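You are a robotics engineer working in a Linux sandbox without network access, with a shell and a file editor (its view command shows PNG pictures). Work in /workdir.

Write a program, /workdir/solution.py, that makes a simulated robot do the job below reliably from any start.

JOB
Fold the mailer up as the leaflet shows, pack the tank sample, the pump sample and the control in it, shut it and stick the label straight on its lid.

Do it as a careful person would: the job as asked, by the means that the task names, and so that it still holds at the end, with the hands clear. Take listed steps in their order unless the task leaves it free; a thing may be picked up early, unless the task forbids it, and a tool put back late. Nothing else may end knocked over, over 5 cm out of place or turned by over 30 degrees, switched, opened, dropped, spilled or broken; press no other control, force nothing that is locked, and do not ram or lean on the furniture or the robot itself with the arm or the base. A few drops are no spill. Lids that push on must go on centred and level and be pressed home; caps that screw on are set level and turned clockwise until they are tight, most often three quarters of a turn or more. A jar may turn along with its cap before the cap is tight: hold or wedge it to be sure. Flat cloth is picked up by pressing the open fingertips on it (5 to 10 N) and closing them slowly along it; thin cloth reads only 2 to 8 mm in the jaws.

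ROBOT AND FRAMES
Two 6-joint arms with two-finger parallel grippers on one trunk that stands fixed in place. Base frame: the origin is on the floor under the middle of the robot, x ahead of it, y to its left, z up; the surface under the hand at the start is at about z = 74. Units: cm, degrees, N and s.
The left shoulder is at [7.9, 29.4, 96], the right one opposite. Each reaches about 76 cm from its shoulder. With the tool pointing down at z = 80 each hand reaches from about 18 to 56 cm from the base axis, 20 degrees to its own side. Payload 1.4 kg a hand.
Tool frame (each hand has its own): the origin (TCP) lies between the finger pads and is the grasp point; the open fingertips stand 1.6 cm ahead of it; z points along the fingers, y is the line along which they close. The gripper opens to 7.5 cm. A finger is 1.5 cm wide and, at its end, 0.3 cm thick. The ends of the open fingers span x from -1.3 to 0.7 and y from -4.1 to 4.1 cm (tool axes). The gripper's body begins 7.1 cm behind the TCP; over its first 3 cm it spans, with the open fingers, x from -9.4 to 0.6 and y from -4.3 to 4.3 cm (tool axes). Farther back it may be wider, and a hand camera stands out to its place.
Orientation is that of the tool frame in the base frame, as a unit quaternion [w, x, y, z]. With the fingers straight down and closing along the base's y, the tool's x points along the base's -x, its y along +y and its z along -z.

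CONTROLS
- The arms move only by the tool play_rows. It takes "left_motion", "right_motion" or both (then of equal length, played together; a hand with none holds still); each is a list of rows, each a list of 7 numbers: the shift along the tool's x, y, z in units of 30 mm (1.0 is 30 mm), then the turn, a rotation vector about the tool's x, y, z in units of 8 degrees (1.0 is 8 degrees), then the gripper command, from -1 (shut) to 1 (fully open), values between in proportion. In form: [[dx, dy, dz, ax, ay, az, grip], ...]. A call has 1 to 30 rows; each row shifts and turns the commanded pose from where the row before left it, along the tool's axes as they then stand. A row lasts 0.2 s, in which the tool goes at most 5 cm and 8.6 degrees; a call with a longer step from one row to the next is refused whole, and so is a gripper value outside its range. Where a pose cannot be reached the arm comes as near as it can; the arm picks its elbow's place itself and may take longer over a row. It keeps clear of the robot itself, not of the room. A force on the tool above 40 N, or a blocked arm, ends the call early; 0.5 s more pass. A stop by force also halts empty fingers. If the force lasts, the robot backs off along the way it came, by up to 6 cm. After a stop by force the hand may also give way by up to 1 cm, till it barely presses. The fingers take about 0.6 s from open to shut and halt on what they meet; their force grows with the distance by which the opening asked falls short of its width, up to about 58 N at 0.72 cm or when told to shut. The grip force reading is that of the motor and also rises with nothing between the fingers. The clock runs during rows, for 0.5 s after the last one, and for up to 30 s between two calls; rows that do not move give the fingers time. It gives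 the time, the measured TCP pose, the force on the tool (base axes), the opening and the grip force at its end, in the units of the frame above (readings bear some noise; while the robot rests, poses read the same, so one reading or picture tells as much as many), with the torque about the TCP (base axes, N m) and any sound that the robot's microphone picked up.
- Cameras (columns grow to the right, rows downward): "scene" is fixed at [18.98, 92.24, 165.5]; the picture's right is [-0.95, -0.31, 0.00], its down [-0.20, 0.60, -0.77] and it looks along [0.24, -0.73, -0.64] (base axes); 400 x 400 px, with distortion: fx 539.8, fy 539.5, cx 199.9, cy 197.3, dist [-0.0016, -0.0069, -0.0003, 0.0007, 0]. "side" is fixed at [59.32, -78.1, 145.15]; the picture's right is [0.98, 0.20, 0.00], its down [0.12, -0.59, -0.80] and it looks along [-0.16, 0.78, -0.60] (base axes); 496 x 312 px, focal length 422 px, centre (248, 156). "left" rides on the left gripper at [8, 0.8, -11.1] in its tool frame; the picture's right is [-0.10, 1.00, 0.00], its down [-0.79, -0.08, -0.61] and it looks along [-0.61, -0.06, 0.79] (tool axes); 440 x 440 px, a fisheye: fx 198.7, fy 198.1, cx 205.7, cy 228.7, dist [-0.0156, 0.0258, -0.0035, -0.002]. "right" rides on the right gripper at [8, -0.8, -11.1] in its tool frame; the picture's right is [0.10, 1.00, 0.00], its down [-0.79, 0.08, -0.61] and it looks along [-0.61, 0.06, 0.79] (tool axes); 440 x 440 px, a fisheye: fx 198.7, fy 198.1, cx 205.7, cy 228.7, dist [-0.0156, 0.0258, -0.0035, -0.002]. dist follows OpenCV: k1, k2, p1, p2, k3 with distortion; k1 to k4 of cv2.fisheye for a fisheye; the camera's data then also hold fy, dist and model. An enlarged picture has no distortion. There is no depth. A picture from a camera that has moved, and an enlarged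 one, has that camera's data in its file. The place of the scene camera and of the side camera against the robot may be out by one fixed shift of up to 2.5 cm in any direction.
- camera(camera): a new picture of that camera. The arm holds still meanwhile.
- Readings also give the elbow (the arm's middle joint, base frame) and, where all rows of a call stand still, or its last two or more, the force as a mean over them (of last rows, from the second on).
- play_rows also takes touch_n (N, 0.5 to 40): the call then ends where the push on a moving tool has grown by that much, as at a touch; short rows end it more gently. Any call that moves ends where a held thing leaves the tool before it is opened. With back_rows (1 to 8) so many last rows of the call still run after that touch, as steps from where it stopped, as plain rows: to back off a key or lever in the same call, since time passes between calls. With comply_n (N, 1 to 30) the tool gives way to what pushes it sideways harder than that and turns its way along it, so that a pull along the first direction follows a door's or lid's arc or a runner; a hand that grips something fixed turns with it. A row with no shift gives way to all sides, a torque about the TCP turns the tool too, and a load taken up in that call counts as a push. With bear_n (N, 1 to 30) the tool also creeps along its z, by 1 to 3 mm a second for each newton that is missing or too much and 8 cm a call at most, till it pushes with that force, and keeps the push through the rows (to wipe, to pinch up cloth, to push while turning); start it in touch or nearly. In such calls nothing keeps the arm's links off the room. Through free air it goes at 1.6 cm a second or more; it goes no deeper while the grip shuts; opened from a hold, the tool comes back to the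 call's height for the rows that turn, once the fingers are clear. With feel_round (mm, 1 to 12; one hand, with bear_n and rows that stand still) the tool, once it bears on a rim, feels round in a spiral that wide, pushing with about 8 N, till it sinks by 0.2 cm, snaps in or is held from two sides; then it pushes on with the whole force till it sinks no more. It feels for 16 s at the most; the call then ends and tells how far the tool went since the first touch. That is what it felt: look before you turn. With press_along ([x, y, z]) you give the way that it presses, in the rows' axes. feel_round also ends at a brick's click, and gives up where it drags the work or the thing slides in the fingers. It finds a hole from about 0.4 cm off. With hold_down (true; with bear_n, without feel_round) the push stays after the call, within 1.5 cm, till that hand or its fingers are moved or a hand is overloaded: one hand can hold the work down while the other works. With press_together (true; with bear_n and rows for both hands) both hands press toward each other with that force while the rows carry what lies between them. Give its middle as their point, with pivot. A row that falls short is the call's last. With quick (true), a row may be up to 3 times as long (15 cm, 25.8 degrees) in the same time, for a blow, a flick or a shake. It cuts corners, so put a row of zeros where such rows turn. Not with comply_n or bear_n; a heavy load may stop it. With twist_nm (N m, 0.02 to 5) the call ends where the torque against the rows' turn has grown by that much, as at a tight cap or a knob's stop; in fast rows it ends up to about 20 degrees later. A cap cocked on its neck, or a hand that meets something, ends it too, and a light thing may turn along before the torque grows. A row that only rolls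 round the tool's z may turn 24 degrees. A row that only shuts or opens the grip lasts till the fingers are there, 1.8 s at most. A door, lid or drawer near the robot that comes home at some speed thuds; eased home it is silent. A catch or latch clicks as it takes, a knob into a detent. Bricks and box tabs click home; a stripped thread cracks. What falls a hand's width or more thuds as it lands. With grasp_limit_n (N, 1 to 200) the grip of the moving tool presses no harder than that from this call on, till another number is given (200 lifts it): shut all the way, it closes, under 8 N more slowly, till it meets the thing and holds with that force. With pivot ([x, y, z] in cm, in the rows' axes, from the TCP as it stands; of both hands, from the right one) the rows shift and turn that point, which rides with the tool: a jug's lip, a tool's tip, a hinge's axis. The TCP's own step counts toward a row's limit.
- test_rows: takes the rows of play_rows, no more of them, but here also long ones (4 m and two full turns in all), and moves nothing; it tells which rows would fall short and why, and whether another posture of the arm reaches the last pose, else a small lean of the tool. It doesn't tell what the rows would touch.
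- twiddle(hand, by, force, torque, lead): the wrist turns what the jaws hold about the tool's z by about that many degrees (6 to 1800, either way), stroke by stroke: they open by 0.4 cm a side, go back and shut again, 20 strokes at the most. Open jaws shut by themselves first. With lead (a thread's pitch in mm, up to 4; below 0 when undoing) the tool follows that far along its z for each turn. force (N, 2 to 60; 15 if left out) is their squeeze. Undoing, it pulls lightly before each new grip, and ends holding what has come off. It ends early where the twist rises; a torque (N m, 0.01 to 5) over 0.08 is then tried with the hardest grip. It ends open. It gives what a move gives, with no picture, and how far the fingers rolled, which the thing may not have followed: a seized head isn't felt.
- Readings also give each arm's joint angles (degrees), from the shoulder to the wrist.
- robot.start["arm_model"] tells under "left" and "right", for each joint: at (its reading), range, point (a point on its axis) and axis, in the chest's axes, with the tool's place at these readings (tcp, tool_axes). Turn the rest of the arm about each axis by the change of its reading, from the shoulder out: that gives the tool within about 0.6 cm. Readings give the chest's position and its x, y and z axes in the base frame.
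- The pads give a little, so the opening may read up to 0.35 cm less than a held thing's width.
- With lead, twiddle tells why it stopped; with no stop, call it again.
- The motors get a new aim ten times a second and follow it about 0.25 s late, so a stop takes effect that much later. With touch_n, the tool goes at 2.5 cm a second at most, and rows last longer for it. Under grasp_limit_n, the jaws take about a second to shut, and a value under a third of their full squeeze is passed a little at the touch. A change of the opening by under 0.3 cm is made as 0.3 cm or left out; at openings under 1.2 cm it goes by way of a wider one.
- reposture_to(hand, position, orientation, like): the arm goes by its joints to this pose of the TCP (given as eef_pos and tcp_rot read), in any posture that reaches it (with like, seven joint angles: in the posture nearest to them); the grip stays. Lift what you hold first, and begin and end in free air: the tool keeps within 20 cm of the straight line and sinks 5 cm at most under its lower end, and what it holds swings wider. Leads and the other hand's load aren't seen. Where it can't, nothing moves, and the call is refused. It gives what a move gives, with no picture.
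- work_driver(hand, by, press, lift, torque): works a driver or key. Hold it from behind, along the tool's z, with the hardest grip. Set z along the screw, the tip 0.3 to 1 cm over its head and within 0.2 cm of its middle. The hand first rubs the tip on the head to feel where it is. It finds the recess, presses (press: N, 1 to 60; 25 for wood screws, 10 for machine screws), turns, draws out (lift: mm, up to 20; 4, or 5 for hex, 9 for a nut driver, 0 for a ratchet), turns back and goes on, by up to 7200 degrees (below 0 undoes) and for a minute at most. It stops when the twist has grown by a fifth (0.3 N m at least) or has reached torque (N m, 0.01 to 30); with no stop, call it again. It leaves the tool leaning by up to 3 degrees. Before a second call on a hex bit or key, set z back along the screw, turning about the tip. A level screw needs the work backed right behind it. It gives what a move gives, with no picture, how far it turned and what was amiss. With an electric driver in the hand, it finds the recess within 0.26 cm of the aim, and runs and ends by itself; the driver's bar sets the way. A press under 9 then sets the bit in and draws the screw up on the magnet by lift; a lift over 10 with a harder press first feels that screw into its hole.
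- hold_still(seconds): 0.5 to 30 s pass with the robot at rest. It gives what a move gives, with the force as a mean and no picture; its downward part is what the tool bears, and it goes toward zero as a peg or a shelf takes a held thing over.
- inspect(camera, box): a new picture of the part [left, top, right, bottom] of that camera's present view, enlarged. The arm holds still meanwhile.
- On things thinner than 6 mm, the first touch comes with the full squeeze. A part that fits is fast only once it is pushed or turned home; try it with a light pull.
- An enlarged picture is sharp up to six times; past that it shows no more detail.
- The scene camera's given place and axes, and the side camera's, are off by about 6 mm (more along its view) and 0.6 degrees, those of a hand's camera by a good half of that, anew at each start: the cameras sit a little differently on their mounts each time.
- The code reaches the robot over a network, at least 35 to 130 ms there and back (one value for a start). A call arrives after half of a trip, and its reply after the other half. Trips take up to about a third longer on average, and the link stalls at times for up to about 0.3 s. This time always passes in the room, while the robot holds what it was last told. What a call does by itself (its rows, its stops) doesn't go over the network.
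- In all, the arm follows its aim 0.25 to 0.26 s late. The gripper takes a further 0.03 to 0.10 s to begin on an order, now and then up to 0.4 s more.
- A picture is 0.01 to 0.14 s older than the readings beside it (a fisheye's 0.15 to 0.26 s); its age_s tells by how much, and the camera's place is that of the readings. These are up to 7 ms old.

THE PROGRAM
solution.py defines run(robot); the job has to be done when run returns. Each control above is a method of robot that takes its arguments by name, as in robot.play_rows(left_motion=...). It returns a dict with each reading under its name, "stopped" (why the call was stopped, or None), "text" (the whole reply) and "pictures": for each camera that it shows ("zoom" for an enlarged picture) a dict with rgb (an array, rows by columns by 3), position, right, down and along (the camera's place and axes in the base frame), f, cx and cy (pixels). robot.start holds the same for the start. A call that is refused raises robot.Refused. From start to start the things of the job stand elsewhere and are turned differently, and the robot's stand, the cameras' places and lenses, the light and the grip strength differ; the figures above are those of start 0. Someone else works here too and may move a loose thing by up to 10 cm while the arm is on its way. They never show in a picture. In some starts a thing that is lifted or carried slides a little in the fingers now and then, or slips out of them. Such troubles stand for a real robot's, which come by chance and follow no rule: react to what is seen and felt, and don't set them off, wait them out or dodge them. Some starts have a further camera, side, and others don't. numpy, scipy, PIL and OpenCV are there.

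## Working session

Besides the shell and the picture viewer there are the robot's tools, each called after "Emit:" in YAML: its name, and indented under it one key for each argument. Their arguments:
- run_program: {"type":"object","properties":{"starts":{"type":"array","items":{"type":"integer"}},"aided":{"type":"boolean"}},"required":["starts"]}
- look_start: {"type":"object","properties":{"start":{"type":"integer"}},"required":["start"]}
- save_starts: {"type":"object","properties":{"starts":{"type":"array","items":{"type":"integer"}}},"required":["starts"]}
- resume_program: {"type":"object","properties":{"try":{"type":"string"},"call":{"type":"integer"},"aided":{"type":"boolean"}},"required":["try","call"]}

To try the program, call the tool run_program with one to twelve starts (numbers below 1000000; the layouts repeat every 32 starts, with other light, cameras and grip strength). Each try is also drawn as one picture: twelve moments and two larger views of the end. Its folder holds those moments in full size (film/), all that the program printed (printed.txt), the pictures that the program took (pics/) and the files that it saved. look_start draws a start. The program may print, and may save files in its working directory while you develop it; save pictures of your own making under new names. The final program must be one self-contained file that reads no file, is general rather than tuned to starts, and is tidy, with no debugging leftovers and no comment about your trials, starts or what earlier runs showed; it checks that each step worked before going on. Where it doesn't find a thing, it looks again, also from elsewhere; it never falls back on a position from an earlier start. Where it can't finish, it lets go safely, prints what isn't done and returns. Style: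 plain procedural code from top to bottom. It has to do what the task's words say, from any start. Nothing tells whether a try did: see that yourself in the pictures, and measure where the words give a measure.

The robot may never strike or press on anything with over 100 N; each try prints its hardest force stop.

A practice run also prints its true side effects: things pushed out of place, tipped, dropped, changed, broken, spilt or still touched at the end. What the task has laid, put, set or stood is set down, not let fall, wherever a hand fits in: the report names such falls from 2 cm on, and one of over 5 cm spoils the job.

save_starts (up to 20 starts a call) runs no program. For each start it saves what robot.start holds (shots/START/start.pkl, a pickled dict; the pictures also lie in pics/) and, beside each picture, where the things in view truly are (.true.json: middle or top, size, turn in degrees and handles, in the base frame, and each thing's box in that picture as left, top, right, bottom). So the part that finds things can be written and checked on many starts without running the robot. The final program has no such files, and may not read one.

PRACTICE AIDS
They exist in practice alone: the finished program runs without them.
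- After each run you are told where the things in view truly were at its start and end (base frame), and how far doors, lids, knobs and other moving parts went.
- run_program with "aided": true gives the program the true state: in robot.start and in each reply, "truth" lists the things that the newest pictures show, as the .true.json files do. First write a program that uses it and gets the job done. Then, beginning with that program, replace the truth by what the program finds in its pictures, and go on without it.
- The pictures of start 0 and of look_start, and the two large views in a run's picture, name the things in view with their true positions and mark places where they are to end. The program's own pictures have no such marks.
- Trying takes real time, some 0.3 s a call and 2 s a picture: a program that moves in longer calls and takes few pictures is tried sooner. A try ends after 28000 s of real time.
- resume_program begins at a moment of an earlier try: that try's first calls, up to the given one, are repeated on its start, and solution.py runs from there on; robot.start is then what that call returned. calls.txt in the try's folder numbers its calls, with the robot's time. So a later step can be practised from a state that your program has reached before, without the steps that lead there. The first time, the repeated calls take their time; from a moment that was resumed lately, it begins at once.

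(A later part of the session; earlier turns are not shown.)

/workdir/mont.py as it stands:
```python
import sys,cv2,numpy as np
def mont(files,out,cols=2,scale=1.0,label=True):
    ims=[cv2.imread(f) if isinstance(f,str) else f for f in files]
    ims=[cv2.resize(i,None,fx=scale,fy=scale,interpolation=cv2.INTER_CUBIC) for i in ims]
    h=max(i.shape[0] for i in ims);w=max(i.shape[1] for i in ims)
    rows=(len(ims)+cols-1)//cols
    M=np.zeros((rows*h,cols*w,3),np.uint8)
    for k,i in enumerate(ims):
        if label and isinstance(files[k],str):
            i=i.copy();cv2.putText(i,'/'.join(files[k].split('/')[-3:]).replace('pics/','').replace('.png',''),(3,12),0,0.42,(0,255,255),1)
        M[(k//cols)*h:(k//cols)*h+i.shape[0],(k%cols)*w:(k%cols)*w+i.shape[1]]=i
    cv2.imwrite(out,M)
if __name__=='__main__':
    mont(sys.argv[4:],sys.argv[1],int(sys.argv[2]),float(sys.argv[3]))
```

```bash
cd /workdir; cat dev.py
```

```text
# development helpers: loads the src files into this namespace
import glob,pickle,time,json,os
for _f in sorted(glob.glob('/workdir/src/*.py')): exec(compile(open(_f).read(),_f,'exec'))
np.set_printoptions(precision=2,suppress=True,linewidth=180)
TRUTH={};N=[0]
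_call=call
def call(name,**a):
    r=_call(name,**a);N[0]+=1
    for t in r.get('truth',[]) or []: TRUTH[t['name']]=dict(t,n=N[0])
    if 'text' in r and name not in('camera','inspect'):
        ex=[l for l in r['text'].split('\n') if not (l.split(':')[0] in ('t','chest position','chest axes') or l.startswith(('left_','right_')) or 'joints allow' in l or l.startswith('stops so far'))]
        if ex: print('   !',N[0],' | '.join(ex)[:260])
    return r
def save(name):
    pickle.dump(({k:v for k,v in K.items() if k!='robot'},TRUTH,N[0]),open('/workdir/st/%s.pkl'%name,'wb'));print('saved',name,'at call',N[0])
def load(robot,name):
    k,t,n=pickle.load(open('/workdir/st/%s.pkl'%name,'rb'));K.clear();K.update(k);K['robot']=robot;K.setdefault('folds',{});K.setdefault('trim',{h:np.zeros(3) for h in HANDS});K.setdefault('contact',{h:vec(0,0,1.6) for h in HANDS});K.setdefault('push',{h:np.zeros(3) for h in HANDS});K['push']={h:np.r_[v,np.zeros(3)][:6] for h,v in K['push'].items()};TRUTH.update(t);N[0]=n
def truth_pose():
    t=TRUTH['mailer'];return vec(*t['centre'][:2],t['yaw'])
def angles():
    t=TRUTH['mailer'];last=max(x['n'] for x in TRUTH.values())
    print('   T#%d'%N[0],t['centre'],t['yaw'],t['tilt'],' '.join('%s%s=%.0f'%('' if x['n']==last else '~',x['name'][7:].replace('right ','R').replace('left ','L').replace(' wall','').replace(' ',''),x['now']) for x in TRUTH.values() if 'now' in x and abs(x['now'])>0.9))
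def show(tag,h,tip=(0,0,1.6)):
    p,R=where(h);g,G=K['goal'][h];o,M=frame_of(K['pose'])
    print('#%d %s %s t=%.0f tip=%s lag=%s/%.1f F=%s w=%.2f'%(N[0],tag,h,K['last']['t'],M.T@(p+R@vec(*tip)-o),M.T@(p-g),angle_between(R,G),M.T@K['last'][h+'_wrist_force'],width(h)))
def loadpic(f):
    f=f.replace('.png','').replace('.json',''); c=json.load(open(f+'.json'))
    c['rgb']=cv2.imread(f+'.png')[:,:,::-1].copy(); return c
def zoom(c,P,size):
    k=K['fixviews'][c]; u=project(k,np.asarray(P,float))[0]; s=size/2*k['f'][0]/np.linalg.norm(P-k['p']);H,W=k['rgb'].shape[:2]
    return call('inspect',camera=c,box=[int(max(0,u[0]-s)),int(max(0,u[1]-s)),int(min(W,u[0]+s)),int(min(H,u[1]+s))])['pictures']['zoom']
def tsync(c='scene',size=45):
    """pose from the truth (dev only), through a zoom of a fixed camera"""
    zoom(c,place(0,3,4),size)
    K['pose']=truth_pose()+K['toff'];angles()
def tip(h,f=0):
    p,R=where(h);o,M=frame_of(K['pose']);return M.T@(p+R@vec(0,f*width(h)/2,1.6)-o)
def sh(t,h,f=0):
    p,R=where(h);g,G=K['goal'][h];o,M=frame_of(K['pose'])
    print('#%d %s %s tip=%s lag=%s/%.1f F=%s w=%.2f/%.0fN'%(N[0],t,h[0],tip(h,f),M.T@(p-g),angle_between(R,G),np.round(M.T@K['last'][h+'_wrist_force']),width(h),K['last'][h+'_gripper_force']))

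TN={'front':'front wall','back':'back wall','lid':'lid','tuck':'tuck flap'}
for _s in ('left','right'):
    TN.update({_s+' front ear':_s+' front ear',_s+' back ear':_s+' back ear',_s+' outer':_s+' outer wall',_s+' top':_s+' wall top',_s+' inner':_s+' inner wall',_s+' wing':_s+' lid wing'})
def tfold():
    for k,v in TN.items():
        if 'mailer '+v in TRUTH: K['folds'][k]=TRUTH['mailer '+v]['now']
def ts(show=True):
    """pose and folds from the newest truth"""
    t=TRUTH['mailer'];K['pose']=truth_pose()+K['toff'];tfold()
    if show: angles()
_tsync=tsync
def tsync(c='scene',size=45):
    _tsync(c,size);tfold()
# gripper as points in the tool frame
def _hull(V,n=7):
    V=np.array(V,float);out=[V]
    for i in range(len(V)):
        for j in range(i): out.append(V[i]+(V[j]-V[i])*np.linspace(0,1,2+int(np.linalg.norm(V[j]-V[i])/0.6))[1:-1,None])
    return np.vstack(out)
_F=np.vstack([_hull([(0.65,0,1.6),(-0.55,0,1.6),(0.65,0.2,1.6),(-0.55,0.2,1.6),(0.65,0.73,-1.25),(0.65,0,-1.25),(-3,0,-1.25),(-3,0.4,-1.25)]),
    _hull([(0.65,0.73,-1.25),(0.65,0,-1.25),(-3,0,-1.25),(-3,0.4,-1.25),(0.7,2.6,-5.6),(0.7,0,-7),(0.7,2.6,-7),(-8,0,-7),(-8,1.0,-7)])])
_B=_hull([(x,y,z) for x in(-9.4,0.6) for y in(-4.4,4.4) for z in(-7.1,-10)])
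_W=np.array([(-4.4+3.2*cos(a),3.2*sin(a),z) for a in range(0,360,20) for z in np.arange(-10,-25,-0.8)])
_C=np.vstack([vec(8,0,-11.4)+1.5*np.array([unit(v) for v in np.random.default_rng(0).normal(size=(60,3))]),_hull([(8,0,-11.4),(-1.5,0,-14.5)])])
def grip_points(stop):
    p,R,w=stop
    return {k:p+v@R.T for k,v in dict(fp=_F+(0,w/2,0),fm=(_F+(0,w/2,0))*(1,-1,1),body=_B,wrist=_W,cam=_C).items()}
def clear(stop,folds=None,base=None,limit=0.6):
    """which parts come nearer than limit to which panels"""
    out=[]
    for k,P in grip_points(stop).items():
        d=P[:,2].min()-TABLE
        if d<limit: out.append('%s-table %.1f'%(k,d))
        for n in PANELS:
            o,M=panel_frame(n,folds,base);Q=(P-o)@M;poly=np.array(PANELS[n][3],float)
            e=np.roll(poly,-1,0)-poly;nn=np.column_stack([e[:,1],-e[:,0]])/np.linalg.norm(e,axis=1)[:,None]
            if ((poly.mean(0)-poly)*nn).sum(1).max()>0: nn=-nn
            d2=(Q[:,:2]@nn.T-(poly*nn).sum(1)).max(1);dz=np.abs(Q[:,2])-0.15
            d=np.hypot(np.maximum(d2,0),np.maximum(dz,0)).min()
            if d<limit: out.append('%s-%s %.1f'%(k,n,d))
    return out
def tryrows(paths):
    """test_rows on stops; returns the text"""
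    a={}
    for h,st in paths.items():
        p,R,q=K['command'][h];rows=[]
        for s in st:
            b,B,q,_=reading_for(h,s[0],s[1],q)
            rows.append([*(R.T@(b-p)/3).tolist(),*(np.degrees(rotvec(R.T@B))/8).tolist(),float((s[2] if s[2] is not None else 7.5)/7.5*2-1)]);p,R=b,B
        a[h+'_motion']=rows
    try: return _call('test_rows',**a)['text']
    except K['robot'].Refused as e: return 'refused '+str(e)
def arm_points(h,p,R,w=1.0):
    """sample points of the arm (nominal), with part index"""
    foot=K['arm'][h]['point'][0]
    q0=np.radians([-SIDE[h]*np.degrees(np.arctan2(p[1]-foot[1],p[0]-foot[0])),35,100,30,90,0])
    a,A,q,miss=reading_for(h,p,R,q0);_,_,P,X=forward(h,q)
    L=lambda u,v,n:u+(v-u)*np.linspace(0,1,n)[:,None]
    T=lambda *v:a+A@vec(*v)
    parts=[L(P[2],P[3],8),L(P[3],P[4],3),L(P[4],P[5],3),L(T(-4.4,0,-13),T(-4.4,0,-10),2),
      np.array([T(x,y,-8.6) for x in(-8,-4.4,-0.8) for y in(-3,0,3)]),np.array([T(-1.2,s*(w/2+0.7),-4) for s in(1,-1)]+[T(-4.5,s*(w/2+0.4),-5) for s in(1,-1)]),
      np.array([T(0,s*w/2,0.6) for s in(1,-1)]),L(T(8,0.8*SIDE[h],-11.3),T(2,0,-13),3)]
    return np.vstack(parts),np.concatenate([[i]*len(x) for i,x in enumerate(parts)]),miss,q
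_RAD=np.array([4.2,2.9,4.5,4.6,0,0,0,0.7])
def apart(a,b):
    """(planner's margin, true gap between the grippers) for a left and a right stop"""
    A,ia,_,_=arm_points('left',*a[:2]);B,ib,_,_=arm_points('right',*b[:2])
    from scipy.spatial import cKDTree
    P=np.vstack(list(grip_points(a).values()));Q=np.vstack(list(grip_points(b).values()))
    return round((np.linalg.norm(A[:,None]-B[None],axis=2)-_RAD[ia][:,None]-_RAD[ib][None]).min(),1),round(cKDTree(P).query(Q)[0].min(),1)
def trunk(h,s):
    P,i,_,_=arm_points(h,*s[:2]);return round((np.linalg.norm(np.maximum(np.abs(P-vec(0,0,74))-vec(17.7,70,11),0),axis=1)-_RAD[i])[i>=1].min(),1)
def joints(h,s): return np.round(np.degrees(arm_points(h,*s[:2])[3]))

def st(t='',pic=True,size=44,c='scene',at=None):
    if pic: zoom(c,place(0,2,6) if at is None else at,size)
    angles()
    print('   ',t,*['%s lag=%s/%.1f w=%.2f push=%s'%(h[0],np.round(-lag(h)[:3],1),np.degrees(np.linalg.norm(lag(h)[3:])),width(h),np.round(K['push'][h],1)) for h in HANDS if np.abs(K['push'][h]).max()>0 or np.linalg.norm(lag(h)[:3])>0.4 or width(h)<7])
def lerp(a,b,n): return [tuple(np.array(a)+(np.array(b)-np.array(a))*k/n) for k in range(1,n+1)]
np.set_printoptions(precision=2,suppress=True,linewidth=180,formatter={'float':lambda x:'%g'%round(x+0.0,2)})
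def armclear(h,s,folds=None,base=None):
    """least distance from the forearm's and wrist's axes to the panels"""
    P,i,_,_=arm_points(h,*s[:2]);P=P[i<=2];best=(99,'')
    for n in PANELS:
        o,M=panel_frame(n,folds,base);Q=(P-o)@M;poly=np.array(PANELS[n][3],float)
        d=np.hypot(np.linalg.norm(np.maximum(np.maximum(poly.min(0)-Q[:,:2],Q[:,:2]-poly.max(0)),0),axis=1),Q[:,2]).min()
        best=min(best,(round(float(d),1),n))
    return best
def stepB(y=0):
    f0=K['folds']['front']
    take_wall('right',5,20,f0+8)
    def both(x,y,yaw,tau,f,b,roll,H,w=0,out=0):
        base=aloft(vec(x,y,yaw),H,roll,f-tau);return holding('right',base,f),back_grip(b,base,w,out)
    def go(steps,**o):
        S=[both(*s) for s in steps];ok=play({'right':[s[0] for s in S],'left':[s[1] for s in S]},**o);assert ok
    F=(38,y,-62,68,68,0,25,5.5)
    assert follow('right',[both(*K['pose'],68,68,0,r,13*sin(r))[0] for r in (0,8,16,25)]+[both(*F)[0]],speed=2,turning=5,rest=1)
    settle('right');shift('right',0);K['pose']=vec(40,y,-80);st('rolled')
    a=both(*F,5,7)[1]
    assert follow('left',[(a[0]+10*UP,a[1],5),a])
    go([(*F,5,0)],speed=2)
    go([(*F,0,0)],rest=2);st('clamped',False)
    assert width('left')>0.1
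    P1=(39,y,-75,95,139,12,14,4);P2=(41,y,-90,85,85,55,6,1.4);P3=(41,y,-90,80,80,76,0,0)
    go(lerp(F,P1,6),speed=2,turning=6,rest=1);st('p1',False)
    go(lerp(P1,P2,4)+lerp(P2,P3,2),speed=2,turning=6,rest=1);st('p3',False)
    p,R,_=both(*P3)[0]
    follow('right',[(p,R,3),(p-6*R[:,2],R,3),(p-12*R[:,2]+vec(0,-10,3),R,3)])
    base=lambda x:frame_of(vec(x,y,-90))
    assert follow('left',[back_grip(b,base(x)) for b,x in((100,42),(120,43),(132,44),(142,44))],push=-5*UP,turning=6,rest=1);st('over',False)
    assert follow('left',[back_grip(b,base(x)) for b,x in((120,43),(100,42),(77,41))],push=0,turning=6,rest=1)
    follow('left',[back_grip(77,base(41),4),back_grip(77,base(41),4,9)]);st('done')
def sweep(hand):
    for wall in('back','front'):
        p,R,w=ear_stop(hand,wall,0,1.3)
        assert follow(hand,[(p-6*R[:,2]+5*UP,R,w),(p-5*R[:,2],R,w),(p,R,w)],speed=2.5)
        for f0,f1 in((0,70),(70,135)):
            nm='%s %s ear'%(hand,wall);n=panel_frame(nm,{nm:f1})[1][:,2]
            assert follow(hand,[ear_stop(hand,wall,f) for f in np.linspace(f0,f1,5)[1:]],speed=1,rest=1,push=n*(1+f1/80));st(str(f1),False) if f1>100 else 0
        assert follow(hand,[ear_stop(hand,wall,f) for f in (115,95,75,55)],speed=1,push=0)
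        p,R,w=ear_stop(hand,wall,55,1);follow(hand,[(p-5*R[:,2],R,w)]);st('free',False)
def raise_side(h,hold):
    o=OTHER[h]
    def go(steps,**k): assert play({h:[side_stop(h,*s) for s in steps],o:[hold(rolled(h,s[0])) for s in steps]},**k)
    p,R,w=side_stop(h,15,0,0,7.5,0,65,SHUT,1.6)
    follow(h,[(p+7*UP,R,w)])
    follow(o,[hold(rolled(h,r)) for r in(5,10,15)],push=-1*UP,turning=5)
    A=(15,0,0,3.2,0,65,SHUT,2.0);B=(12,20,15,3.2,0,62,SHUT,0.2);C=(4,55,15,3.3,0,55,SHUT,0.2);D=(0,70,15,3.5,0,55,SHUT,0.2);E=(0,90,25,3.5,0,55,SHUT,0.2)
    follow(h,[(p,R,w),side_stop(h,*A)],speed=2)
    go(lerp(A,B,2)+lerp(B,C,3)+[D],speed=1.5)
    shift(o,0,push=-12*UP)
    follow(h,[side_stop(h,*s) for s in lerp(D,E,3)],speed=1,push=3*way(-ACROSS[h],0,0),rest=1);look(h);st('raised',False)
    follow(h,[side_stop(h,0,t,10,3.5,0,55,SHUT,0.2) for t in(75,60,45,35)],speed=1.5,push=0);look(h);st('rest',False)
def roll_over(h,start=45):
    s=ACROSS[h]
    follow(h,[side_stop(h,0,t,10,4,0,55,5,0.2) for t in np.linspace(start,88,5)],speed=1.5,push=2*way(-s,0,0))
    for v0,v1,L0,L1 in((10,50,55,52),(50,90,52,45)):
        follow(h,[side_stop(h,0,90,v,4,0,L,5.4,0.1) for v,L in lerp((v0,L0),(v1,L1),3)],speed=1,push=5*way(-s*cos(v1),0,-sin(v1)),rest=1);look(h);st(str(v1),False)
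    for v0,v1 in((90,125),(125,155),(155,180)):
        follow(h,[side_stop(h,0,90,v,4,3.8) for v, in lerp((v0,),(v1,),3)],speed=1,turning=4,push=-(3+4*sin(v1))*UP,rest=1);look(h);st(str(v1),False)
def front_press(h,o):
    R=leaning(h,25,10,(0,-1,0));s=ACROSS[h]
    follow(h,[tip_at(place(s,-10.5,9),R)])
    hold_down(o,-6*s,3.5,leaning(o,35))
    follow(h,[tip_at(place(s,-10.5,7),R),tip_at(place(s,-10.5,3),R),tip_at(place(s,-7,3.5),R)],speed=2)
    for a,b in ((80,110),(120,135)):
        follow(h,[crease_stop('front',t,R,s) for t in np.linspace(a,b,5)],speed=1,push=4*way(0,sin(b),cos(b)))
    print('depth',press_crease(h,'front',R,s));look(h);ts()
    follow(h,[crease_stop('front',t,R,s) for t in np.linspace(130,88,5)]+[tip_at(place(s,-6.5,9),R)],speed=1.5,push=0);look(h);ts()
    let_up(o)
def stepB(y=0):
    take_wall('right',5,20,90)
    def both(x,y,yaw,f,b,roll,H,w=0,out=0):
        base=aloft(vec(x,y,yaw),H,roll,0);return holding('right',base,f),back_grip(b,base,w,out)
    def go(steps,**o):
        S=[both(*s) for s in steps];ok=play({'right':[s[0] for s in S],'left':[s[1] for s in S]},**o);assert ok
    F=(38,y,-62,90,0,25,5.5);P2=(40,y,-86,90,52,6,1.4);P3=(41,y,-90,90,76,0,0)
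    follow('left',[(K['goal']['left'][0]+vec(0,15,6),K['goal']['left'][1],5)])
    assert follow('right',[both(*F[:4],0,0,0)[0]],speed=2,turning=5,rest=1);look('right');st('slid',False)
    assert follow('right',[both(*F[:4],0,r,13*sin(r))[0] for r in (8,16,25)],speed=2,turning=5,rest=1)
    settle('right');shift('right',0);K['pose']=vec(40,y,-80);st('rolled')
    a=both(*F,5,7)[1]
    assert follow('left',by_joints('left',(a[0]+10*UP,a[1],5))+[a])
    go([(*F,5,0)],speed=2)
    go([(*F,0,0)],rest=2);st('clamped',False)
    assert width('left')>0.1
    go(lerp(F,P2,5)+lerp(P2,P3,2),speed=2,turning=6,rest=1);st('p3',False)
    p,R,_=both(*P3)[0];K['pose']=vec(41,y,-90);base=frame_of(K['pose'])
    follow('right',[(p,R,3),(p-6*R[:,2],R,3),(p-6*R[:,2]+way(9,0,2),R,3)])
    assert follow('left',[back_grip(b,base) for b in(85,97)],push=-5*UP,turning=6,rest=1);st('upright',True);ts(False);save('forked')
def back_press(h,o):
    s=ACROSS[h];b=K['folds']['back'];base=frame_of(K['pose'])
    assert follow(h,[ear_grip(h,b,0,4,7)]);assert follow(h,[ear_grip(h,b,0,4,0.5)],speed=2);settle(h)
    follow(h,[ear_grip(h,b,0,4),ear_grip(h,b,0)],rest=2);st('pinched',False)
    p,R,_=K['goal'][o]+(0,)
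    follow(o,[(p,R,4)],push=0);follow(o,[(p-9*R[:,2],R,4)])
    K['contact'][h]=vec(2.1,0,1.7);F=lambda f,a:f*way(0,-sin(a),-cos(a))
    for (a,b_),f in (((115,-10),F(3,0)),((135,-28),F(9,15)),((147,-52),F(18,15)),((160,-74),F(26,12))):
        follow(h,[ear_grip(h,a,b_)],push=f,turning=5,speed=1,rest=3);look(h);st(str(a),False)
    follow(h,[ear_grip(h,140,-35)],push=F(4,0),turning=5,speed=1)
    follow(h,[ear_grip(h,115,0),ear_grip(h,92,15)],push=0,turning=5,speed=1);look(h);st('back',False)
    follow(h,[ear_grip(h,92,15,4),ear_grip(h,92,15,4,8)]);K['contact'][h]=vec(0,0,1.6);tsync()
def sweep(hand,top=148):
    s=ACROSS[hand]
    for wall,t in(('back',1),('front',-1)):
        R=side_tool(hand,45,10 if t>0 else 16);p,R,w=tip_at(place(10.2*s,10.3*t,1.9),R)
        assert follow(hand,[(p-6*R[:,2]+5*UP,R,w),(p-5*R[:,2],R,w),(p,R,w),tip_at(place(11.5*s,6.2*t,2),R)],speed=2.5);st('in',False)
        for f0,f1 in((0,70),(70,135),(135,top)):
            nm='%s %s ear'%(hand,wall);n=panel_frame(nm,{nm:f1})[1][:,2]
            assert follow(hand,[ear_stop(hand,wall,f) for f in np.linspace(f0,f1,5)[1:]],speed=1,rest=1,push=n*(1+f1/80+3*(f1>140)))
            if f1>100: look(hand);st(str(f1),False)
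        assert follow(hand,[ear_stop(hand,wall,f) for f in (130,115,95,75,60)],speed=1,push=0)
        p,R,w=ear_stop(hand,wall,60,1);follow(hand,[(p-5*R[:,2],R,w)]);look(hand);st('free',False)
def release_wall(o):
    shift(o,0,push=0);set_jaws(o,3.5);shift(o,-7*K['goal'][o][1][:,2])
def fork_back(o,to=86):
    b=max(72,(K['folds']['back']+to)/2);base=frame_of(K['pose']);a=back_grip(b,base,6.5,6)
    assert follow(o,by_joints(o,(a[0]+6*UP,*a[1:]))+[a]);assert follow(o,[back_grip(b,base,6.5)],speed=2)
    follow(o,[back_grip(to,base,4),back_grip(to,base,0)],rest=2)
    shift(o,0,push=-8*UP)
def fork_back(o,to=86):
    b=max(75,(K['folds']['back']+to)/2);a=ear_grip(o,b,0,5.5,5.5)
    assert follow(o,by_joints(o,(a[0]+4*UP,*a[1:]))+[a]);assert follow(o,[ear_grip(o,b,0,5.5)],speed=2)
    follow(o,[ear_grip(o,to,0,3),ear_grip(o,to,0,0)],rest=2);st('pinched',False)
    shift(o,0,push=-8*UP)
def fork_back(o,to=86):
    b=K['folds']['back'];base=frame_of(K['pose']);a=back_grip(max(b,70),base,4.5,6)
    assert follow(o,by_joints(o,(a[0]+6*UP,*a[1:]))+[a]);assert follow(o,[back_grip(b,base,4.5,0.8)],speed=2);settle(o)
    follow(o,[back_grip(b,base,4.5,0.3),back_grip(b,base,0,0.3)],rest=2);st('pinched',False)
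    follow(o,[back_grip(f,base,0,0.3) for f in np.linspace(b,to,4)[1:]],push=-6*UP,turning=5,rest=1)
def leave_side(h):
    p,R,_=side_stop(h,0,35,10,4,0,55,5,1.2);follow(h,[(p-3*R[:,2],R,SHUT)]);set_jaws(h,5)
def sweep1(hand,wall,top,force=1):
    s=ACROSS[hand];t=1 if wall=='back' else -1
    R=side_tool(hand,45,10 if t>0 else 16);p,R,w=tip_at(place(10.2*s,(10.3 if t<0 else 8)*t,1.9),R)
    assert follow(hand,[(p-6*R[:,2]+5*UP,R,w),(p-5*R[:,2],R,w),(p,R,w),tip_at(place(11.5*s,6.2*t,2),R)],speed=2.5)
    for f0,f1 in((0,70),(70,top-20),(top-20,top)):
        nm='%s %s ear'%(hand,wall);n=panel_frame(nm,{nm:f1})[1][:,2]
        assert follow(hand,[ear_stop(hand,wall,f) for f in np.linspace(f0,f1,5)[1:]],speed=1,rest=1,push=force*n*(1+f1/80))
        if f1>100: look(hand);st(str(f1),False)
    assert follow(hand,[ear_stop(hand,wall,f) for f in (top-18,115,95,80,65)],speed=1,push=0)
    p,R,w=ear_stop(hand,wall,65,1);follow(hand,[(p-5*R[:,2],R,w)]);look(hand);st('free',False)
def raise_side(h,hold,top):
    o=OTHER[h]
    def go(steps,**k): assert play({h:[side_stop(h,*s) for s in steps],o:[hold(rolled(h,s[0])) for s in steps]},**k)
    p,R,w=side_stop(h,top,0,0,7.5,0,65,SHUT,2.0)
    follow(h,[(p+7*UP,R,w)])
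    follow(o,[hold(rolled(h,r*top)) for r in(1/3,2/3,1)],push=-1*UP,turning=5,speed=1,rest=1)
    A=(top,0,0,3.2,0,65,SHUT,2.0);B=(0.8*top,20,15,3.2,0,62,SHUT,0.2);C=(top/4,55,15,3.3,0,55,SHUT,0.2);D=(0,70,15,3.5,0,55,SHUT,0.2);E=(0,90,25,3.5,0,55,SHUT,0.2)
    follow(h,[(p,R,w)],speed=2);look(h);st('lifted',False);follow(h,[side_stop(h,*A)],speed=2)
    go(lerp(A,B,2)+lerp(B,C,3)+[D],speed=1.5)
    shift(o,0,push=-8*UP)
    follow(h,[side_stop(h,*s) for s in lerp(D,E,3)],speed=1,push=3*way(-ACROSS[h],0,0),rest=1);look(h);st('raised',False)
    follow(h,[side_stop(h,0,t,10,3.5,0,55,SHUT,0.2) for t in(75,60,45,35)],speed=1.5,push=0);look(h);st('rest',False)
_POLY={}
for _n in PANELS:
    _p=np.array(PANELS[_n][3],float);_e=np.roll(_p,-1,0)-_p;_nn=np.column_stack([_e[:,1],-_e[:,0]])/np.linalg.norm(_e,axis=1)[:,None]
    if ((_p.mean(0)-_p)*_nn).sum(1).max()>0: _nn=-_nn
    _POLY[_n]=(_nn,(_p*_nn).sum(1))
def pdist(P,n,folds=None,base=None):
    o,M=panel_frame(n,folds,base);Q=(P-o)@M;nn,c=_POLY[n]
    return np.hypot(np.maximum((Q[:,:2]@nn.T-c).max(1),0),np.maximum(np.abs(Q[:,2])-0.15,0))
def gaps(stop,folds=None,base=None,tipzone=1.8,skip=()):
    """least distances (without the fingertips): to panels, with the name, and the lowest point's height"""
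    P=np.vstack(list(grip_points(stop).values()));P=P[(P-stop[0])@stop[1][:,2]<1.6-tipzone]
    d=min((round(float(pdist(P,n,folds,base).min()),1),n) for n in PANELS if n not in skip)
    Q=P[(P-stop[0])@stop[1][:,2]<-4]
    return d,round(float(Q[:,2].min()-TABLE),1)
def lean_tool(hand,out,front,spin_,base=None):
    axes=frame_of(K['pose'])[1] if base is None else base[1];s=ACROSS[hand]
    R=tool((-s*sin(out)*cos(front),sin(front),-cos(out)*cos(front)),(0,-1,0))
    return axes@R@spin(UP,s*spin_)
def sweep1(hand,wall,top,force=1):
    nm='%s %s ear'%(hand,wall);f=min(K['folds'].get(nm,0),0)
    p,R,w=ear_stop(hand,wall,f-12,1.2)
    assert follow(hand,[(p-5*R[:,2]+2*UP,R,w),(p-3*R[:,2],R,w),(p,R,w)],speed=2.5)
    for f0,f1 in((f,70),(70,top-20),(top-20,top)):
        n=panel_frame(nm,{nm:f1})[1][:,2]
        assert follow(hand,[ear_stop(hand,wall,f) for f in np.linspace(f0,f1,6)[1:]],speed=1,rest=1,push=force*n*(1+f1/80))
        if f1>100: look(hand);st(str(f1),False)
    assert follow(hand,[ear_stop(hand,wall,f) for f in (top-18,115,95,80,65)],speed=1,push=0)
    p,R,w=ear_stop(hand,wall,65,0.6);follow(hand,[(p-6*R[:,2],R,w)]);look(hand);st('free',False)
```

```bash
cd /workdir; cat src/b_cam.py src/c_survey.py; cat runs/062_start29/printed.txt; ls runs/062_start29/pics; cat pics.sh; ls st
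```

```text
# ---------------------------------------------------------------- cameras

def view_of(picture):
    """A picture with its camera as a place and a matrix of the axes right, down and along."""
    u, _, v = np.linalg.svd(np.column_stack([picture['right'], picture['down'], picture['along']]))
    return dict(rgb=picture['rgb'], p=np.array(picture['position'], float), R=u @ v,
                f=vec(picture['f'], picture.get('fy', picture['f'])), c=vec(picture['cx'], picture['cy']) - 0.5,
                fisheye=picture['dist'] if picture.get('model') == 'fisheye' else None)


def project(view, points):
    X = (np.atleast_2d(points) - view['p']) @ view['R']
    if view['fisheye'] is None:
        return X[:, :2] / np.maximum(X[:, 2:], 1e-3) * view['f'] + view['c']
    k = view['fisheye']
    r = np.hypot(X[:, 0], X[:, 1]) + 1e-9
    t = np.minimum(np.arctan2(r, X[:, 2]), 1.45)
    s = t * t
    return X[:, :2] * (t * (1 + s * (k[0] + s * (k[1] + s * (k[2] + s * k[3])))) / r)[:, None] * view['f'] + view['c']


def rays(view, pixels):
    m = (np.atleast_2d(pixels) - view['c']) / view['f']
    r = np.linalg.norm(m, axis=1) + 1e-9
    t = np.arctan(r)
    if view['fisheye'] is not None:
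        k, t = view['fisheye'], r
        for _ in range(5):
            s = np.minimum(t * t, 2.1)
            t = r / (1 + s * (k[0] + s * (k[1] + s * (k[2] + s * k[3]))))
    return np.column_stack([m * (np.sin(t) / r)[:, None], np.cos(t)]) @ view['R'].T


def on_level(view, pixels, z):
    d = rays(view, pixels)
    return view['p'] + d * ((z - view['p'][2]) / np.minimum(d[:, 2], -1e-3))[:, None]


def in_picture(view, pixels):
    h, w = view['rgb'].shape[:2]
    inside = (pixels[:, 0] > 3) & (pixels[:, 0] < w - 4) & (pixels[:, 1] > 3) & (pixels[:, 1] < h - 4)
    if view['fisheye'] is not None:
        inside &= np.linalg.norm((pixels - view['c']) / view['f'], axis=1) < 1.07
    return inside


def nudged(view, x):
    """The view with its camera shifted by x[:3] and turned by x[3:]."""
    return dict(view, p=view['p'] + x[:3], R=turn(x[3:]) @ view['R'])


def hand_view(hand, picture):
    """A hand camera's picture with the readings and the camera's given place in the tool frame."""
    view = view_of(picture)
    p, R, q = reading(hand)
    view.update(hand=hand, reading=(p, R, q), width=width(hand), mount=(R.T @ (view['p'] - p), R.T @ view['R']))
    return placed(view)


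def placed(view, error=None):
    """A hand camera's view, put where the calibration says that the camera is."""
    e = K['error'][view['hand']] if error is None else error
    p, R = true_pose(view['hand'], *view['reading'], e)
    return dict(view, p=p + R @ (view['mount'][0] + e[18:21]), R=R @ turn(e[21:24]) @ view['mount'][1], tool=(p, R))


def look(camera):
    picture = call('camera', camera=camera)['pictures'][camera]
    if camera in HANDS:
        return hand_view(camera, picture)
    return nudged(view_of(picture), K['fixed'].get(camera, np.zeros(6)))


def blueness(rgb):
    f = rgb.astype(np.float32)
    return cv2.GaussianBlur(f[..., 2] - f[..., 0], (0, 0), 0.6)


def sample(image, pixels):
    return map_coordinates(image, [pixels[..., 1], pixels[..., 0]], order=1, mode='nearest')


def find_steps(image, pixels, normals, reach):
    """The strongest fall of the image along each normal: its place, its height and the value before it."""
    s = np.arange(-reach - 3, reach + 3.01, 0.5)
    profile = sample(image, pixels[:, None] + s[None, :, None] * normals[:, None])
    fall, s = (profile[:, :-4] - profile[:, 4:])[:, 4:-4], s[6:-6]
    k = np.clip(np.argmax(fall * (1 - 0.3 * (s / reach) ** 2), 1), 1, len(s) - 2)
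    i = np.arange(len(pixels))
    a, b, c = fall[i, k - 1], fall[i, k], fall[i, k + 1]
    offset = s[k] + 0.25 * np.clip((a - c) / np.minimum(a - 2 * b + c, -1e-3), -1, 1)
    return pixels + offset[:, None] * normals, b, profile[i, k + 1]


def picture_normals(view, points, tangents, outward):
    """Pixels of edge points and the edges' normals in the picture, toward the side of `outward`."""
    u = project(view, points)
    t = project(view, points + 0.05 * tangents) - u
    n = np.column_stack([t[:, 1], -t[:, 0]]) / (np.linalg.norm(t, axis=1)[:, None] + 1e-9)
    return u, n * np.where(((project(view, points + 0.05 * outward) - u) * n).sum(1) < 0, -1, 1)[:, None]


# ---------------------------------------------------------------- the flat blank and calibration

# Half of the blank's outline, in runs, in the mailer's frame: x across, y toward the lid.
OUTLINE = [[(1.0, -10.87), (8.53, -10.87)],
           [(8.53, -10.7), (10.67, -10.53), (13.2, -9.07), (13.2, -5.78)],
           [(13.4, -5.25), (14.69, -5.25)], [(14.69, -4.85), (20.88, -4.53), (20.88, -1.0)],
           [(20.88, 1.0), (20.88, 4.53), (14.69, 4.85)], [(14.69, 5.25), (13.4, 5.25)],
           [(13.2, 5.78), (13.2, 9.07), (10.67, 10.53), (9.2, 10.65)],
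           [(8.9, 11.45), (9.95, 12.1), (11.0, 13.1), (11.9, 14.25), (12.6, 15.35), (12.6, 18.41), (7.77, 20.2)],
           [(7.27, 20.9), (7.27, 23.7), (7.1, 24.55), (6.62, 25.28), (5.9, 25.76), (5.07, 25.93), (0.0, 25.93)]]
CARD = 0.3


def blank_edges():
    points, normals = [], []
    for run_ in OUTLINE:
        for a, b in zip(np.array(run_[:-1]), np.array(run_[1:])):
            length = np.linalg.norm(b - a)
            d, count = (b - a) / length, max(1, int((length - 0.4) / 0.5))
            for f in (np.arange(count) + 0.5) / count:
                p = a + d * (0.2 + f * (length - 0.4))
                points += [(s * p[0], p[1], CARD) for s in (1, -1)]
                normals += [(s * d[1], -d[0], 0) for s in (1, -1)]
    return np.array(points), np.array(normals)


def frame_of(pose):
    """Origin and axes of something that lies on the table at (x, y, degrees)."""
    return vec(pose[0], pose[1], TABLE), spin(UP, pose[2])


def fit_camera_to_blank(view, pose, reaches):
    """Move the camera till the blank's outline fits: the view, the fit's weight matrix and the edge points used."""
    origin, axes = frame_of(pose)
    points, normals = blank_edges()
    points, normals = origin + points @ axes.T, normals @ axes.T
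    blue, bright = blueness(view['rgb']), view['rgb'].max(2).astype(np.float32)
    x = np.zeros(6)
    for reach in reaches:
        u, n = picture_normals(nudged(view, x), points, np.cross(normals, UP), normals)
        found, fall, before = find_steps(blue, u, n, reach)
        good = (fall > np.maximum(10, 0.3 * before)) & (before > 15) & in_picture(view, found)
        good &= sample(bright, found + 3 * n) > 0.5 * sample(bright, found - 2.5 * n)
        fit = least_squares(lambda x: np.r_[((project(nudged(view, x), points[good]) - found[good]) * n[good]).sum(1),
                                            x[:3] / 4, x[3:] / 0.2], x, loss='cauchy', f_scale=max(0.4, reach / 5))
        x = fit.x
    count = int((np.abs(fit.fun[:-6]) < 0.7).sum())
    return nudged(view, x), fit.jac.T @ fit.jac / 0.6 ** 2, count if count > 0.8 * good.sum() else 0


# A finger's outline as its own camera sees it, from the pad's plane outward.
FINGER = np.array([[0.7, 2.6, -5.6], [0.62, 0.73, -1.25], [0.62, 0.2, 1.55], [0.62, 0, 1.6], [-0.55, 0, 1.6], [-2.9, 0, -1.2]])
FINGER_BIAS = vec(0, 0.07, 0.13)


def fingertip_shift(views):
    """By how much the camera's given place is off, judged at the open fingertips in several pictures."""
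    points, tangents, outward = [], [], []
    for a, b, parts, side in ((0, 1, np.linspace(0.3, 0.9, 8), 1), (1, 2, np.linspace(0.15, 0.85, 8), 1),
                              (3, 4, np.linspace(0.35, 0.75, 3), -1), (4, 5, np.linspace(0.15, 0.9, 8), -1)):
        for f in parts:
            for s in (1, -1):
                points.append((FINGER[a] + (FINGER[b] - FINGER[a]) * f + vec(0, views[0]['width'] / 2, 0)) * (1, s, 1))
                tangents.append(unit(FINGER[b] - FINGER[a]) * (1, s, 1))
                outward.append(vec(0, s * side, 0))
    points, tangents, outward = np.array(points), np.array(tangents), np.array(outward)
    view = dict(views[0], p=views[0]['mount'][0], R=views[0]['mount'][1])
    dark = -cv2.GaussianBlur(np.mean([v['rgb'].max(2) for v in views], 0).astype(np.float32), (0, 0), 0.6)
    x = np.zeros(6)
    for reach in (9, 6, 3, 2):
        u, n = picture_normals(nudged(view, x), points, tangents, outward)
        found, fall, _ = find_steps(dark, u, n, reach)
        good = fall > 10
        fit = least_squares(lambda x: np.r_[((project(nudged(view, x), points[good]) - found[good]) * n[good]).sum(1),
                                            x[:3] * 0.7, x[3:] * 50], x, loss='cauchy', f_scale=max(0.4, reach / 4))
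        x = fit.x
    if (np.abs(fit.fun[:-6]) < 0.6).sum() < 0.6 * len(points):
        return None
    return x[:3] + cross(x[3:], vec(0, 0, 1.6) - view['p']) - FINGER_BIAS


def sight_blank(view, reaches):
    """Keep where a hand camera stands against the flat blank, for the calibration."""
    fitted, weight, count = fit_camera_to_blank(view, K['pose'], reaches)
    if count < 70:
        return False
    origin, axes = frame_of(K['pose'])
    spread = np.linalg.inv(weight) + np.diag([0.08 ** 2] * 3 + [0.0025 ** 2] * 3)
    K['sights'].append(dict(view=dict(view, rgb=None), p=axes.T @ (fitted['p'] - origin), R=axes.T @ fitted['R'],
                            weight=np.linalg.cholesky(np.linalg.inv(spread)).T, lie=K['lie']))
    return True


def calibrate():
    """Fit both arms' errors and each lie of the blank to all sightings."""
    lies = sorted({s['lie'] for s in K['sights']})
    K['lies'][K['lie']] = K['pose']
    x = np.r_[np.concatenate([(K['error'][hand] - ERROR_MEAN) / ERROR_SPREAD for hand in HANDS]),
              np.concatenate([K['lies'][lie] for lie in lies])]

    def sight_misfit(x, sight):
        k, j = 24 * HANDS.index(sight['view']['hand']), 48 + 3 * lies.index(sight['lie'])
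        view = placed(sight['view'], ERROR_MEAN + ERROR_SPREAD * x[k:k + 24])
        origin, axes = frame_of(x[j:j + 3])
        return sight['weight'] @ np.r_[origin + axes @ sight['p'] - view['p'], rotvec(axes @ sight['R'] @ view['R'].T)]

    for _ in range(3):
        rows, values = [np.eye(48, len(x))], [x[:48]]
        for k, hand in enumerate(HANDS):
            if K['tips'].get(hand) is not None:
                lever = vec(0, 0, 1.6) - K['mount'][hand]
                row = np.zeros((3, len(x)))
                row[:, 24 * k + 18:24 * k + 24] = np.hstack([np.eye(3), np.cross(np.eye(3), lever).T]) * ERROR_SPREAD[18:]
                rows.append(row / 0.06)
                values.append((row @ x - K['tips'][hand]) / 0.06)
        for sight in K['sights']:
            k, j = 24 * HANDS.index(sight['view']['hand']), 48 + 3 * lies.index(sight['lie'])
            value, row = sight_misfit(x, sight), np.zeros((6, len(x)))
            for i in [*range(k, k + 24), *range(j, j + 3)]:
                row[:, i] = (sight_misfit(x + 1e-3 * np.eye(1, len(x), i)[0], sight) - value) / 1e-3
            sight['misfit'] = np.linalg.norm(value)
            trust = 1.0 if len(K['sights']) < 5 else min(1, (5 / max(sight['misfit'], 1e-6)) ** 0.5)
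            rows.append(row * trust)
            values.append(value * trust)
        x = x - np.linalg.lstsq(np.vstack(rows), np.concatenate(values), rcond=None)[0]
    for k, hand in enumerate(HANDS):
        K['error'][hand] = ERROR_MEAN + ERROR_SPREAD * x[24 * k:24 * k + 24]
        K['goal'][hand] = true_pose(hand, *K['command'][hand])
    for k, lie in enumerate(lies):
        K['lies'][lie] = x[48 + 3 * k:51 + 3 * k]
    K['pose'] = K['lies'][K['lie']]


# ---------------------------------------------------------------- finding the blank

def blue_score(rgb):
    """1 where a picture shows blue card, -1 where it shows something else, 0 where it is too dark to tell."""
    f = cv2.GaussianBlur(rgb.astype(np.float32), (0, 0), 0.8)
    tint = (f[..., 2] - f[..., 0]) / (f[..., 2] + f[..., 0] + 20)
    score = np.clip((tint - 0.13) / 0.06, -1, 1)
    return np.where((score < 0) & (f.max(2) < 55), 0, score).astype(np.float32)


def table_map(view, image, z=TABLE):
    """An image of a view laid onto a level plane: rows along x from 0, columns along y from -60, 0.5 cm apart."""
    x, y = np.mgrid[0:100:0.5, -60:70:0.5]
    points = np.column_stack([x.ravel(), y.ravel(), np.full(x.size, z)])
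    u = project(view, points)
    seen = in_picture(view, u) & ((points - view['p']) @ view['R'][:, 2] > 0)
    return (sample(image, u) * seen).reshape(x.shape).astype(np.float32)


def search_blank(views, yaws):
    """The pose at which the blank's shape fits the blue in the views best, and the share of it that they show."""
    blue = np.clip(sum(table_map(view, blue_score(view['rgb'])) for view in views), -1, 1)
    half = np.array([p for run_ in OUTLINE for p in run_])
    outline = np.vstack([half, half[::-1] * (-1, 1)])
    best = (-np.inf, None)
    for yaw in yaws:
        shape = np.zeros((121, 121), np.float32)
        cv2.fillPoly(shape, [np.int32(np.round((outline @ spin(UP, yaw)[:2, :2].T * 2 + 60)[:, ::-1]))], 1)
        scores = cv2.filter2D(blue, -1, 2 * shape - cv2.dilate(shape, np.ones((9, 9))), borderType=cv2.BORDER_CONSTANT)
        i, j = np.unravel_index(np.argmax(scores), scores.shape)
        if scores[i, j] / shape.sum() > best[0]:
            best = scores[i, j] / shape.sum(), vec(i / 2, j / 2 - 60, wrap(yaw))
    return best[1], best[0]


def aimed_at_blank(view):
    """The view moved over the table till the blank shows where it is taken to lie."""
    seen, _ = search_blank([view], K['pose'][2] + np.arange(-12, 13, 3))
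    (a, A), (b, B) = frame_of(seen), frame_of(K['pose'])
    return dict(view, p=b + B @ A.T @ (view['p'] - a), R=B @ A.T @ view['R'])


def within_reach(hand, p, R, room=6):
    """The place nearest to p, toward the hand's shoulder, at which the tool can stand like this."""
    toward = unit(vec(14, 30 * SIDE[hand], p[2]) - p)
    return next((p + toward * d for d in range(0, 30, 2) if slack(hand, p + toward * d, R) > room), None)


def parking(hand):
    return vec(26, 40 * SIDE[hand], 98), tool(-UP, (-1, 0.3 * SIDE[hand], 0)), OPEN


def survey(hand):
    """Look at the flat blank from several sides, to learn where the hand truly is."""
    side, views = SIDE[hand], []
    for ahead, inward, azimuth, height in ((0.1, 0.1, 170, 17), (0.7, 0.1, 180, 12), (0.5, 0.7, 130, 12), (0, 0.9, 90, 12),
                                           (0, 0.1, 95, 13), (0.3, 0.4, 215, 12)):
        R = tool((ahead, -side * inward, -1), (cos(azimuth), side * sin(azimuth), 0))
        origin, axes = frame_of(K['pose'])
        p = within_reach(hand, origin + 3 * axes[:, 1] + vec(-3, 3 * side, height), R)
        if p is None or not move(hand, p, R, OPEN, rest=1):
            continue
        views.append(look(hand))
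        K['mount'][hand] = views[0]['mount'][0]
        if sight_blank(aimed_at_blank(views[-1]), (16, 10, 6, 3, 2)):
            calibrate()
    K['tips'][hand] = fingertip_shift(views)
    calibrate()
   T#99 [41.5, -1.0, 74.2] -91.0 0 ~Rfrontear=-34 ~Rwalltop=1 ~Rinner=1 ~front=86 back=88 Lfrontear=-34 Rlidwing=1
saved backheld at call 99
   T#103 [40.9, -0.2, 74.2] -95.0 0 ~Rfrontear=-34 Rwalltop=1 Rinner=1 ~front=86 Rbackear=56 back=87 ~Lfrontear=-34 Lbackear=6 Rlidwing=-2 Llidwing=3
    135 l lag=[0 -0.2 0.1]/0.9 w=0.23 push=[0 0 -8 0 0 0] r lag=[1.9 -1.8 0.2]/5.4 w=0.00 push=[1.9 1.9 -0.1 0 0 0]
   T#105 [41.5, -0.3, 74.2] -92.0 0 ~Rfrontear=-34 Rwalltop=1 Rinner=1 ~front=86 Rbackear=63 back=87 ~Lfrontear=-34 Lbackear=2 Rlidwing=-2 Llidwing=2
    155 l lag=[0 -0.1 0.1]/0.9 w=0.23 push=[0 0 -8 0 0 0] r lag=[2 -2.4 0.2]/6.5 w=0.00 push=[2.7 1.2 -0.1 0 0 0]
   T#108 [41.1, 0.0, 74.2] -94.0 0 ~Rfrontear=-34 Rwalltop=1 Rinner=1 ~front=86 Rbackear=31 back=87 ~Lfrontear=-34 Lbackear=5 Rlidwing=-1 Llidwing=2
    free l lag=[0 0 0.1]/0.9 w=0.26 push=[0 0 -8 0 0 0] r lag=[0.1 0 -0.1]/0.4 w=0.00 push=[0 0 0 0 0 0]
   T#112 [42.3, 1.6, 74.3] -96.0 1 Router=-5 Rfrontear=14 Rwalltop=4 Rinner=1 ~front=86 Rbackear=31 back=89 Louter=1 ~Lfrontear=-34 Lbackear=10 ~Rlidwing=-1 Llidwing=5
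    120 l lag=[1.1 1.3 0.1]/2.4 w=0.26 push=[0 0 -8 0 0 0] r lag=[-0.9 -1.9 1.6]/3.9 w=0.00 push=[-0.6 1.1 0 0 0 0]
   T#114 [42.3, 1.9, 74.3] -97.0 1 Router=-4 Rfrontear=14 Rwalltop=4 Rinner=1 ~front=86 Rbackear=31 back=89 Louter=1 ~Lfrontear=-34 Lbackear=11 ~Rlidwing=-1 Llidwing=6
    140 l lag=[1.2 1.5 0.1]/2.6 w=0.26 push=[0 0 -8 0 0 0] r lag=[-0.5 -2.6 1.6]/4.2 w=0.00 push=[-1 0.9 -0.1 0 0 0]
   T#117 [42.9, 0.9, 74.2] -92.0 0 Router=-1 Rfrontear=2 Rwalltop=1 Rinner=1 ~front=86 ~Rbackear=31 back=89 Louter=1 ~Lfrontear=-34 Lbackear=4 ~Rlidwing=-1 Llidwing=2
    free l lag=[1.1 1 0.1]/2.3 w=0.23 push=[0 0 -8 0 0 0] r lag=[-0.2 0.3 0]/1.0 w=0.00 push=[0 0 0 0 0 0]
saved earsR at call 117
   T#121 [42.2, 1.1, 76.3] -93.0 10 ~Rfrontear=2 Rwalltop=1 Rinner=1 ~front=86 ~Rbackear=31 back=79 Louter=3 ~Lfrontear=-34 Lbackear=2 Lwalltop=2 Linner=2 ~Rlidwing=-1
    lifted l lag=[-0.2 0.4 -0.8]/1.8 w=0.23 push=[0 0 -1 0 0 0] r lag=[0.3 0 0.2]/0.8 w=0.00 push=[0 0 0 0 0 0]
   T#126 [42.5, 0.8, 74.2] -92.0 0 Rfrontear=2 ~Rwalltop=1 ~Rinner=1 ~front=86 Rbackear=31 back=86 ~Lfrontear=-34 Lbackear=1 Lwalltop=1 Linner=1 Rlidwing=-1
    raised l lag=[-0.1 0.5 0.1]/1.7 w=0.23 push=[0 0 -8 0 0 0] r lag=[-0.3 0.6 0.5]/2.0 w=0.00 push=[0.1 3 0 0 0 0]
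   T#128 [42.5, 0.8, 74.2] -92.0 0 Rfrontear=2 Rwalltop=1 Rinner=1 ~front=86 Rbackear=31 back=86 ~Lfrontear=-34 Lbackear=1 Lwalltop=1 ~Linner=1 ~Rlidwing=-1
    rest l lag=[-0.1 0.4 0.1]/1.7 w=0.23 push=[0 0 -8 0 0 0] r lag=[-0.1 0 0.1]/0.4 w=0.00 push=[0 0 0 0 0 0]
saved raisedR at call 128
   T#133 [42.5, 0.8, 74.2] -92.0 0 Rfrontear=2 Rwalltop=1 ~Rinner=1 front=86 Rbackear=31 ~back=86 ~Lfrontear=-34 Lbackear=1 Lwalltop=1 ~Linner=1 Rlidwing=-1
    50 l lag=[-0.1 0.4 0.1]/1.8 w=0.23 push=[0 0 -8 0 0 0] r lag=[-1 0.2 -0.9]/2.6 w=5.41 push=[0.1 3.2 -3.8 0 0 0]
   T#135 [42.5, 0.8, 74.2] -92.0 0 Rfrontear=2 Rwalltop=1 ~Rinner=1 front=86 Rbackear=31 back=86 ~Lfrontear=-34 Lbackear=1 Lwalltop=1 ~Linner=1 ~Rlidwing=-1
    90 l lag=[-0.1 0.4 0.1]/1.8 w=0.23 push=[0 0 -8 0 0 0] r lag=[-1.3 -1 -2]/5.1 w=5.41 push=[0 0 -5 0 0 0]
   T#137 [42.5, 0.7, 74.1] -92.0 0 Rfrontear=2 Rwalltop=1 ~Rinner=1 front=86 Rbackear=31 back=86 ~Lfrontear=-34 Lbackear=1 Lwalltop=1 ~Linner=1 ~Rlidwing=-1
    125 l lag=[-0.1 0.4 0.1]/1.6 w=0.23 push=[0 0 -8 0 0 0] r lag=[-1.3 -0.4 -1.5]/3.2 w=4.46 push=[0 0 -6.3 0 0 0]
   T#139 [42.5, 0.7, 74.2] -92.0 0 Rfrontear=2 Rwalltop=1 Rinner=1 front=86 Rbackear=31 ~back=86 ~Lfrontear=-34 Lbackear=1 Lwalltop=1 ~Linner=1 ~Rlidwing=-1
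    155 l lag=[-0.1 0.4 0.1]/1.6 w=0.23 push=[0 0 -8 0 0 0] r lag=[-1.5 -1.1 -1.5]/3.8 w=2.64 push=[0 0 -4.7 0 0 0]
   T#141 [42.6, 0.7, 74.2] -92.0 0 Rfrontear=2 Rwalltop=1 Rinner=1 front=86 Rbackear=31 ~back=86 ~Lfrontear=-34 Lbackear=1 Lwalltop=1 ~Linner=1 ~Rlidwing=-1
    180 l lag=[-0.1 0.4 0.1]/1.6 w=0.23 push=[0 0 -8 0 0 0] r lag=[-0.7 -0.4 -0.8]/2.1 w=0.89 push=[0 0 -3 0 0 0]
saved preclick at call 141
   T#144 [42.6, 0.7, 74.2] -92.0 0 Rfrontear=2 Rwalltop=1 Rinner=1 front=86 Rbackear=31 ~back=86 ~Lfrontear=-34 Lbackear=1 Lwalltop=1 ~Linner=1 ~Rlidwing=-1
    shut l lag=[-0.1 0.4 0.1]/1.7 w=0.23 push=[0 0 -8 0 0 0] r lag=[-0.7 -0.5 -0.8]/1.8 w=0.00 push=[0 0 -3 0 0 0]
   T#146 [42.6, 0.7, 74.2] -92.0 0 Rfrontear=2 Rwalltop=1 Rinner=1 front=86 Rbackear=31 ~back=86 ~Lfrontear=-34 Lbackear=1 Lwalltop=1 ~Linner=1 ~Rlidwing=-1
    open l lag=[-0.1 0.4 0.1]/1.6 w=0.23 push=[0 0 -8 0 0 0] r lag=[-0.7 -0.5 -0.8]/2.1 w=2.51 push=[0 0 -3 0 0 0]
123_zoom.json
123_zoom.png
128_right.json
128_right.png
133_right.json
133_right.png
135_right.json
135_right.png
138_right.json
138_right.png
143_right.json
143_right.png
145_right.json
145_right.png
148_right.json
148_right.png
153_right.json
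153_right.png
159_right.json
159_right.png
161_right.json
161_right.png
166_right.json
166_right.png
169_right.json
169_right.png
171_right.json
171_right.png
173_right.json
173_right.png
175_right.json
175_right.png
177_right.json
177_right.png
178_zoom.json
178_zoom.png
180_right.json
180_right.png
#!/bin/bash
# usage: pics.sh cols scale [pattern] [rundir]
d=${4:-$(ls -d runs/* | tail -1)}
python3 mont.py v/a.png $1 $2 $(ls $d/pics/*.png | grep -v 000_ | grep -E "${3:-.}")
aboveEars.pkl
backheld.pkl
cal389.pkl
cal396.pkl
clamped.pkl
coll.pkl
earsR.pkl
edge.pkl
forked.pkl
front.pkl
frontflat.pkl
heldL.pkl
lifted.pkl
poke.pkl
preclick.pkl
pressed.pkl
pried.pkl
raisedR.pkl
squeezed.pkl
walls.pkl
walls2.pkl
walls3.pkl
```

View /workdir/start0/pics/000_scene.png

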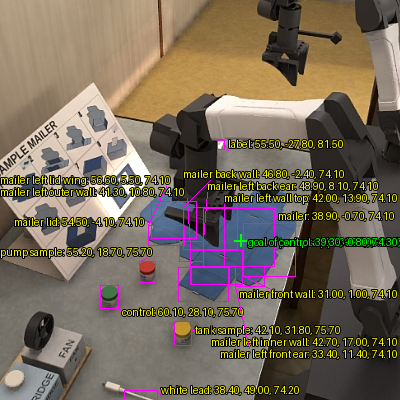

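```bash
cd /workdir; ./pics.sh 3 1.0 '(128|133|135|138|143|145|148|153)_' runs/062_start29; ls runs/062_start29 runs/062_start29/film
```

```text
runs/062_start29:
calls.txt
film
film.png
pics
printed.txt
solution.py

runs/062_start29/film:
00_142s.png
01_151s.png
02_151s.png
03_160s.png
04_171s.png
05_171s.png
06_181s.png
07_181s.png
08_191s.png
09_203s.png
10_203s.png
11_212s.png
```

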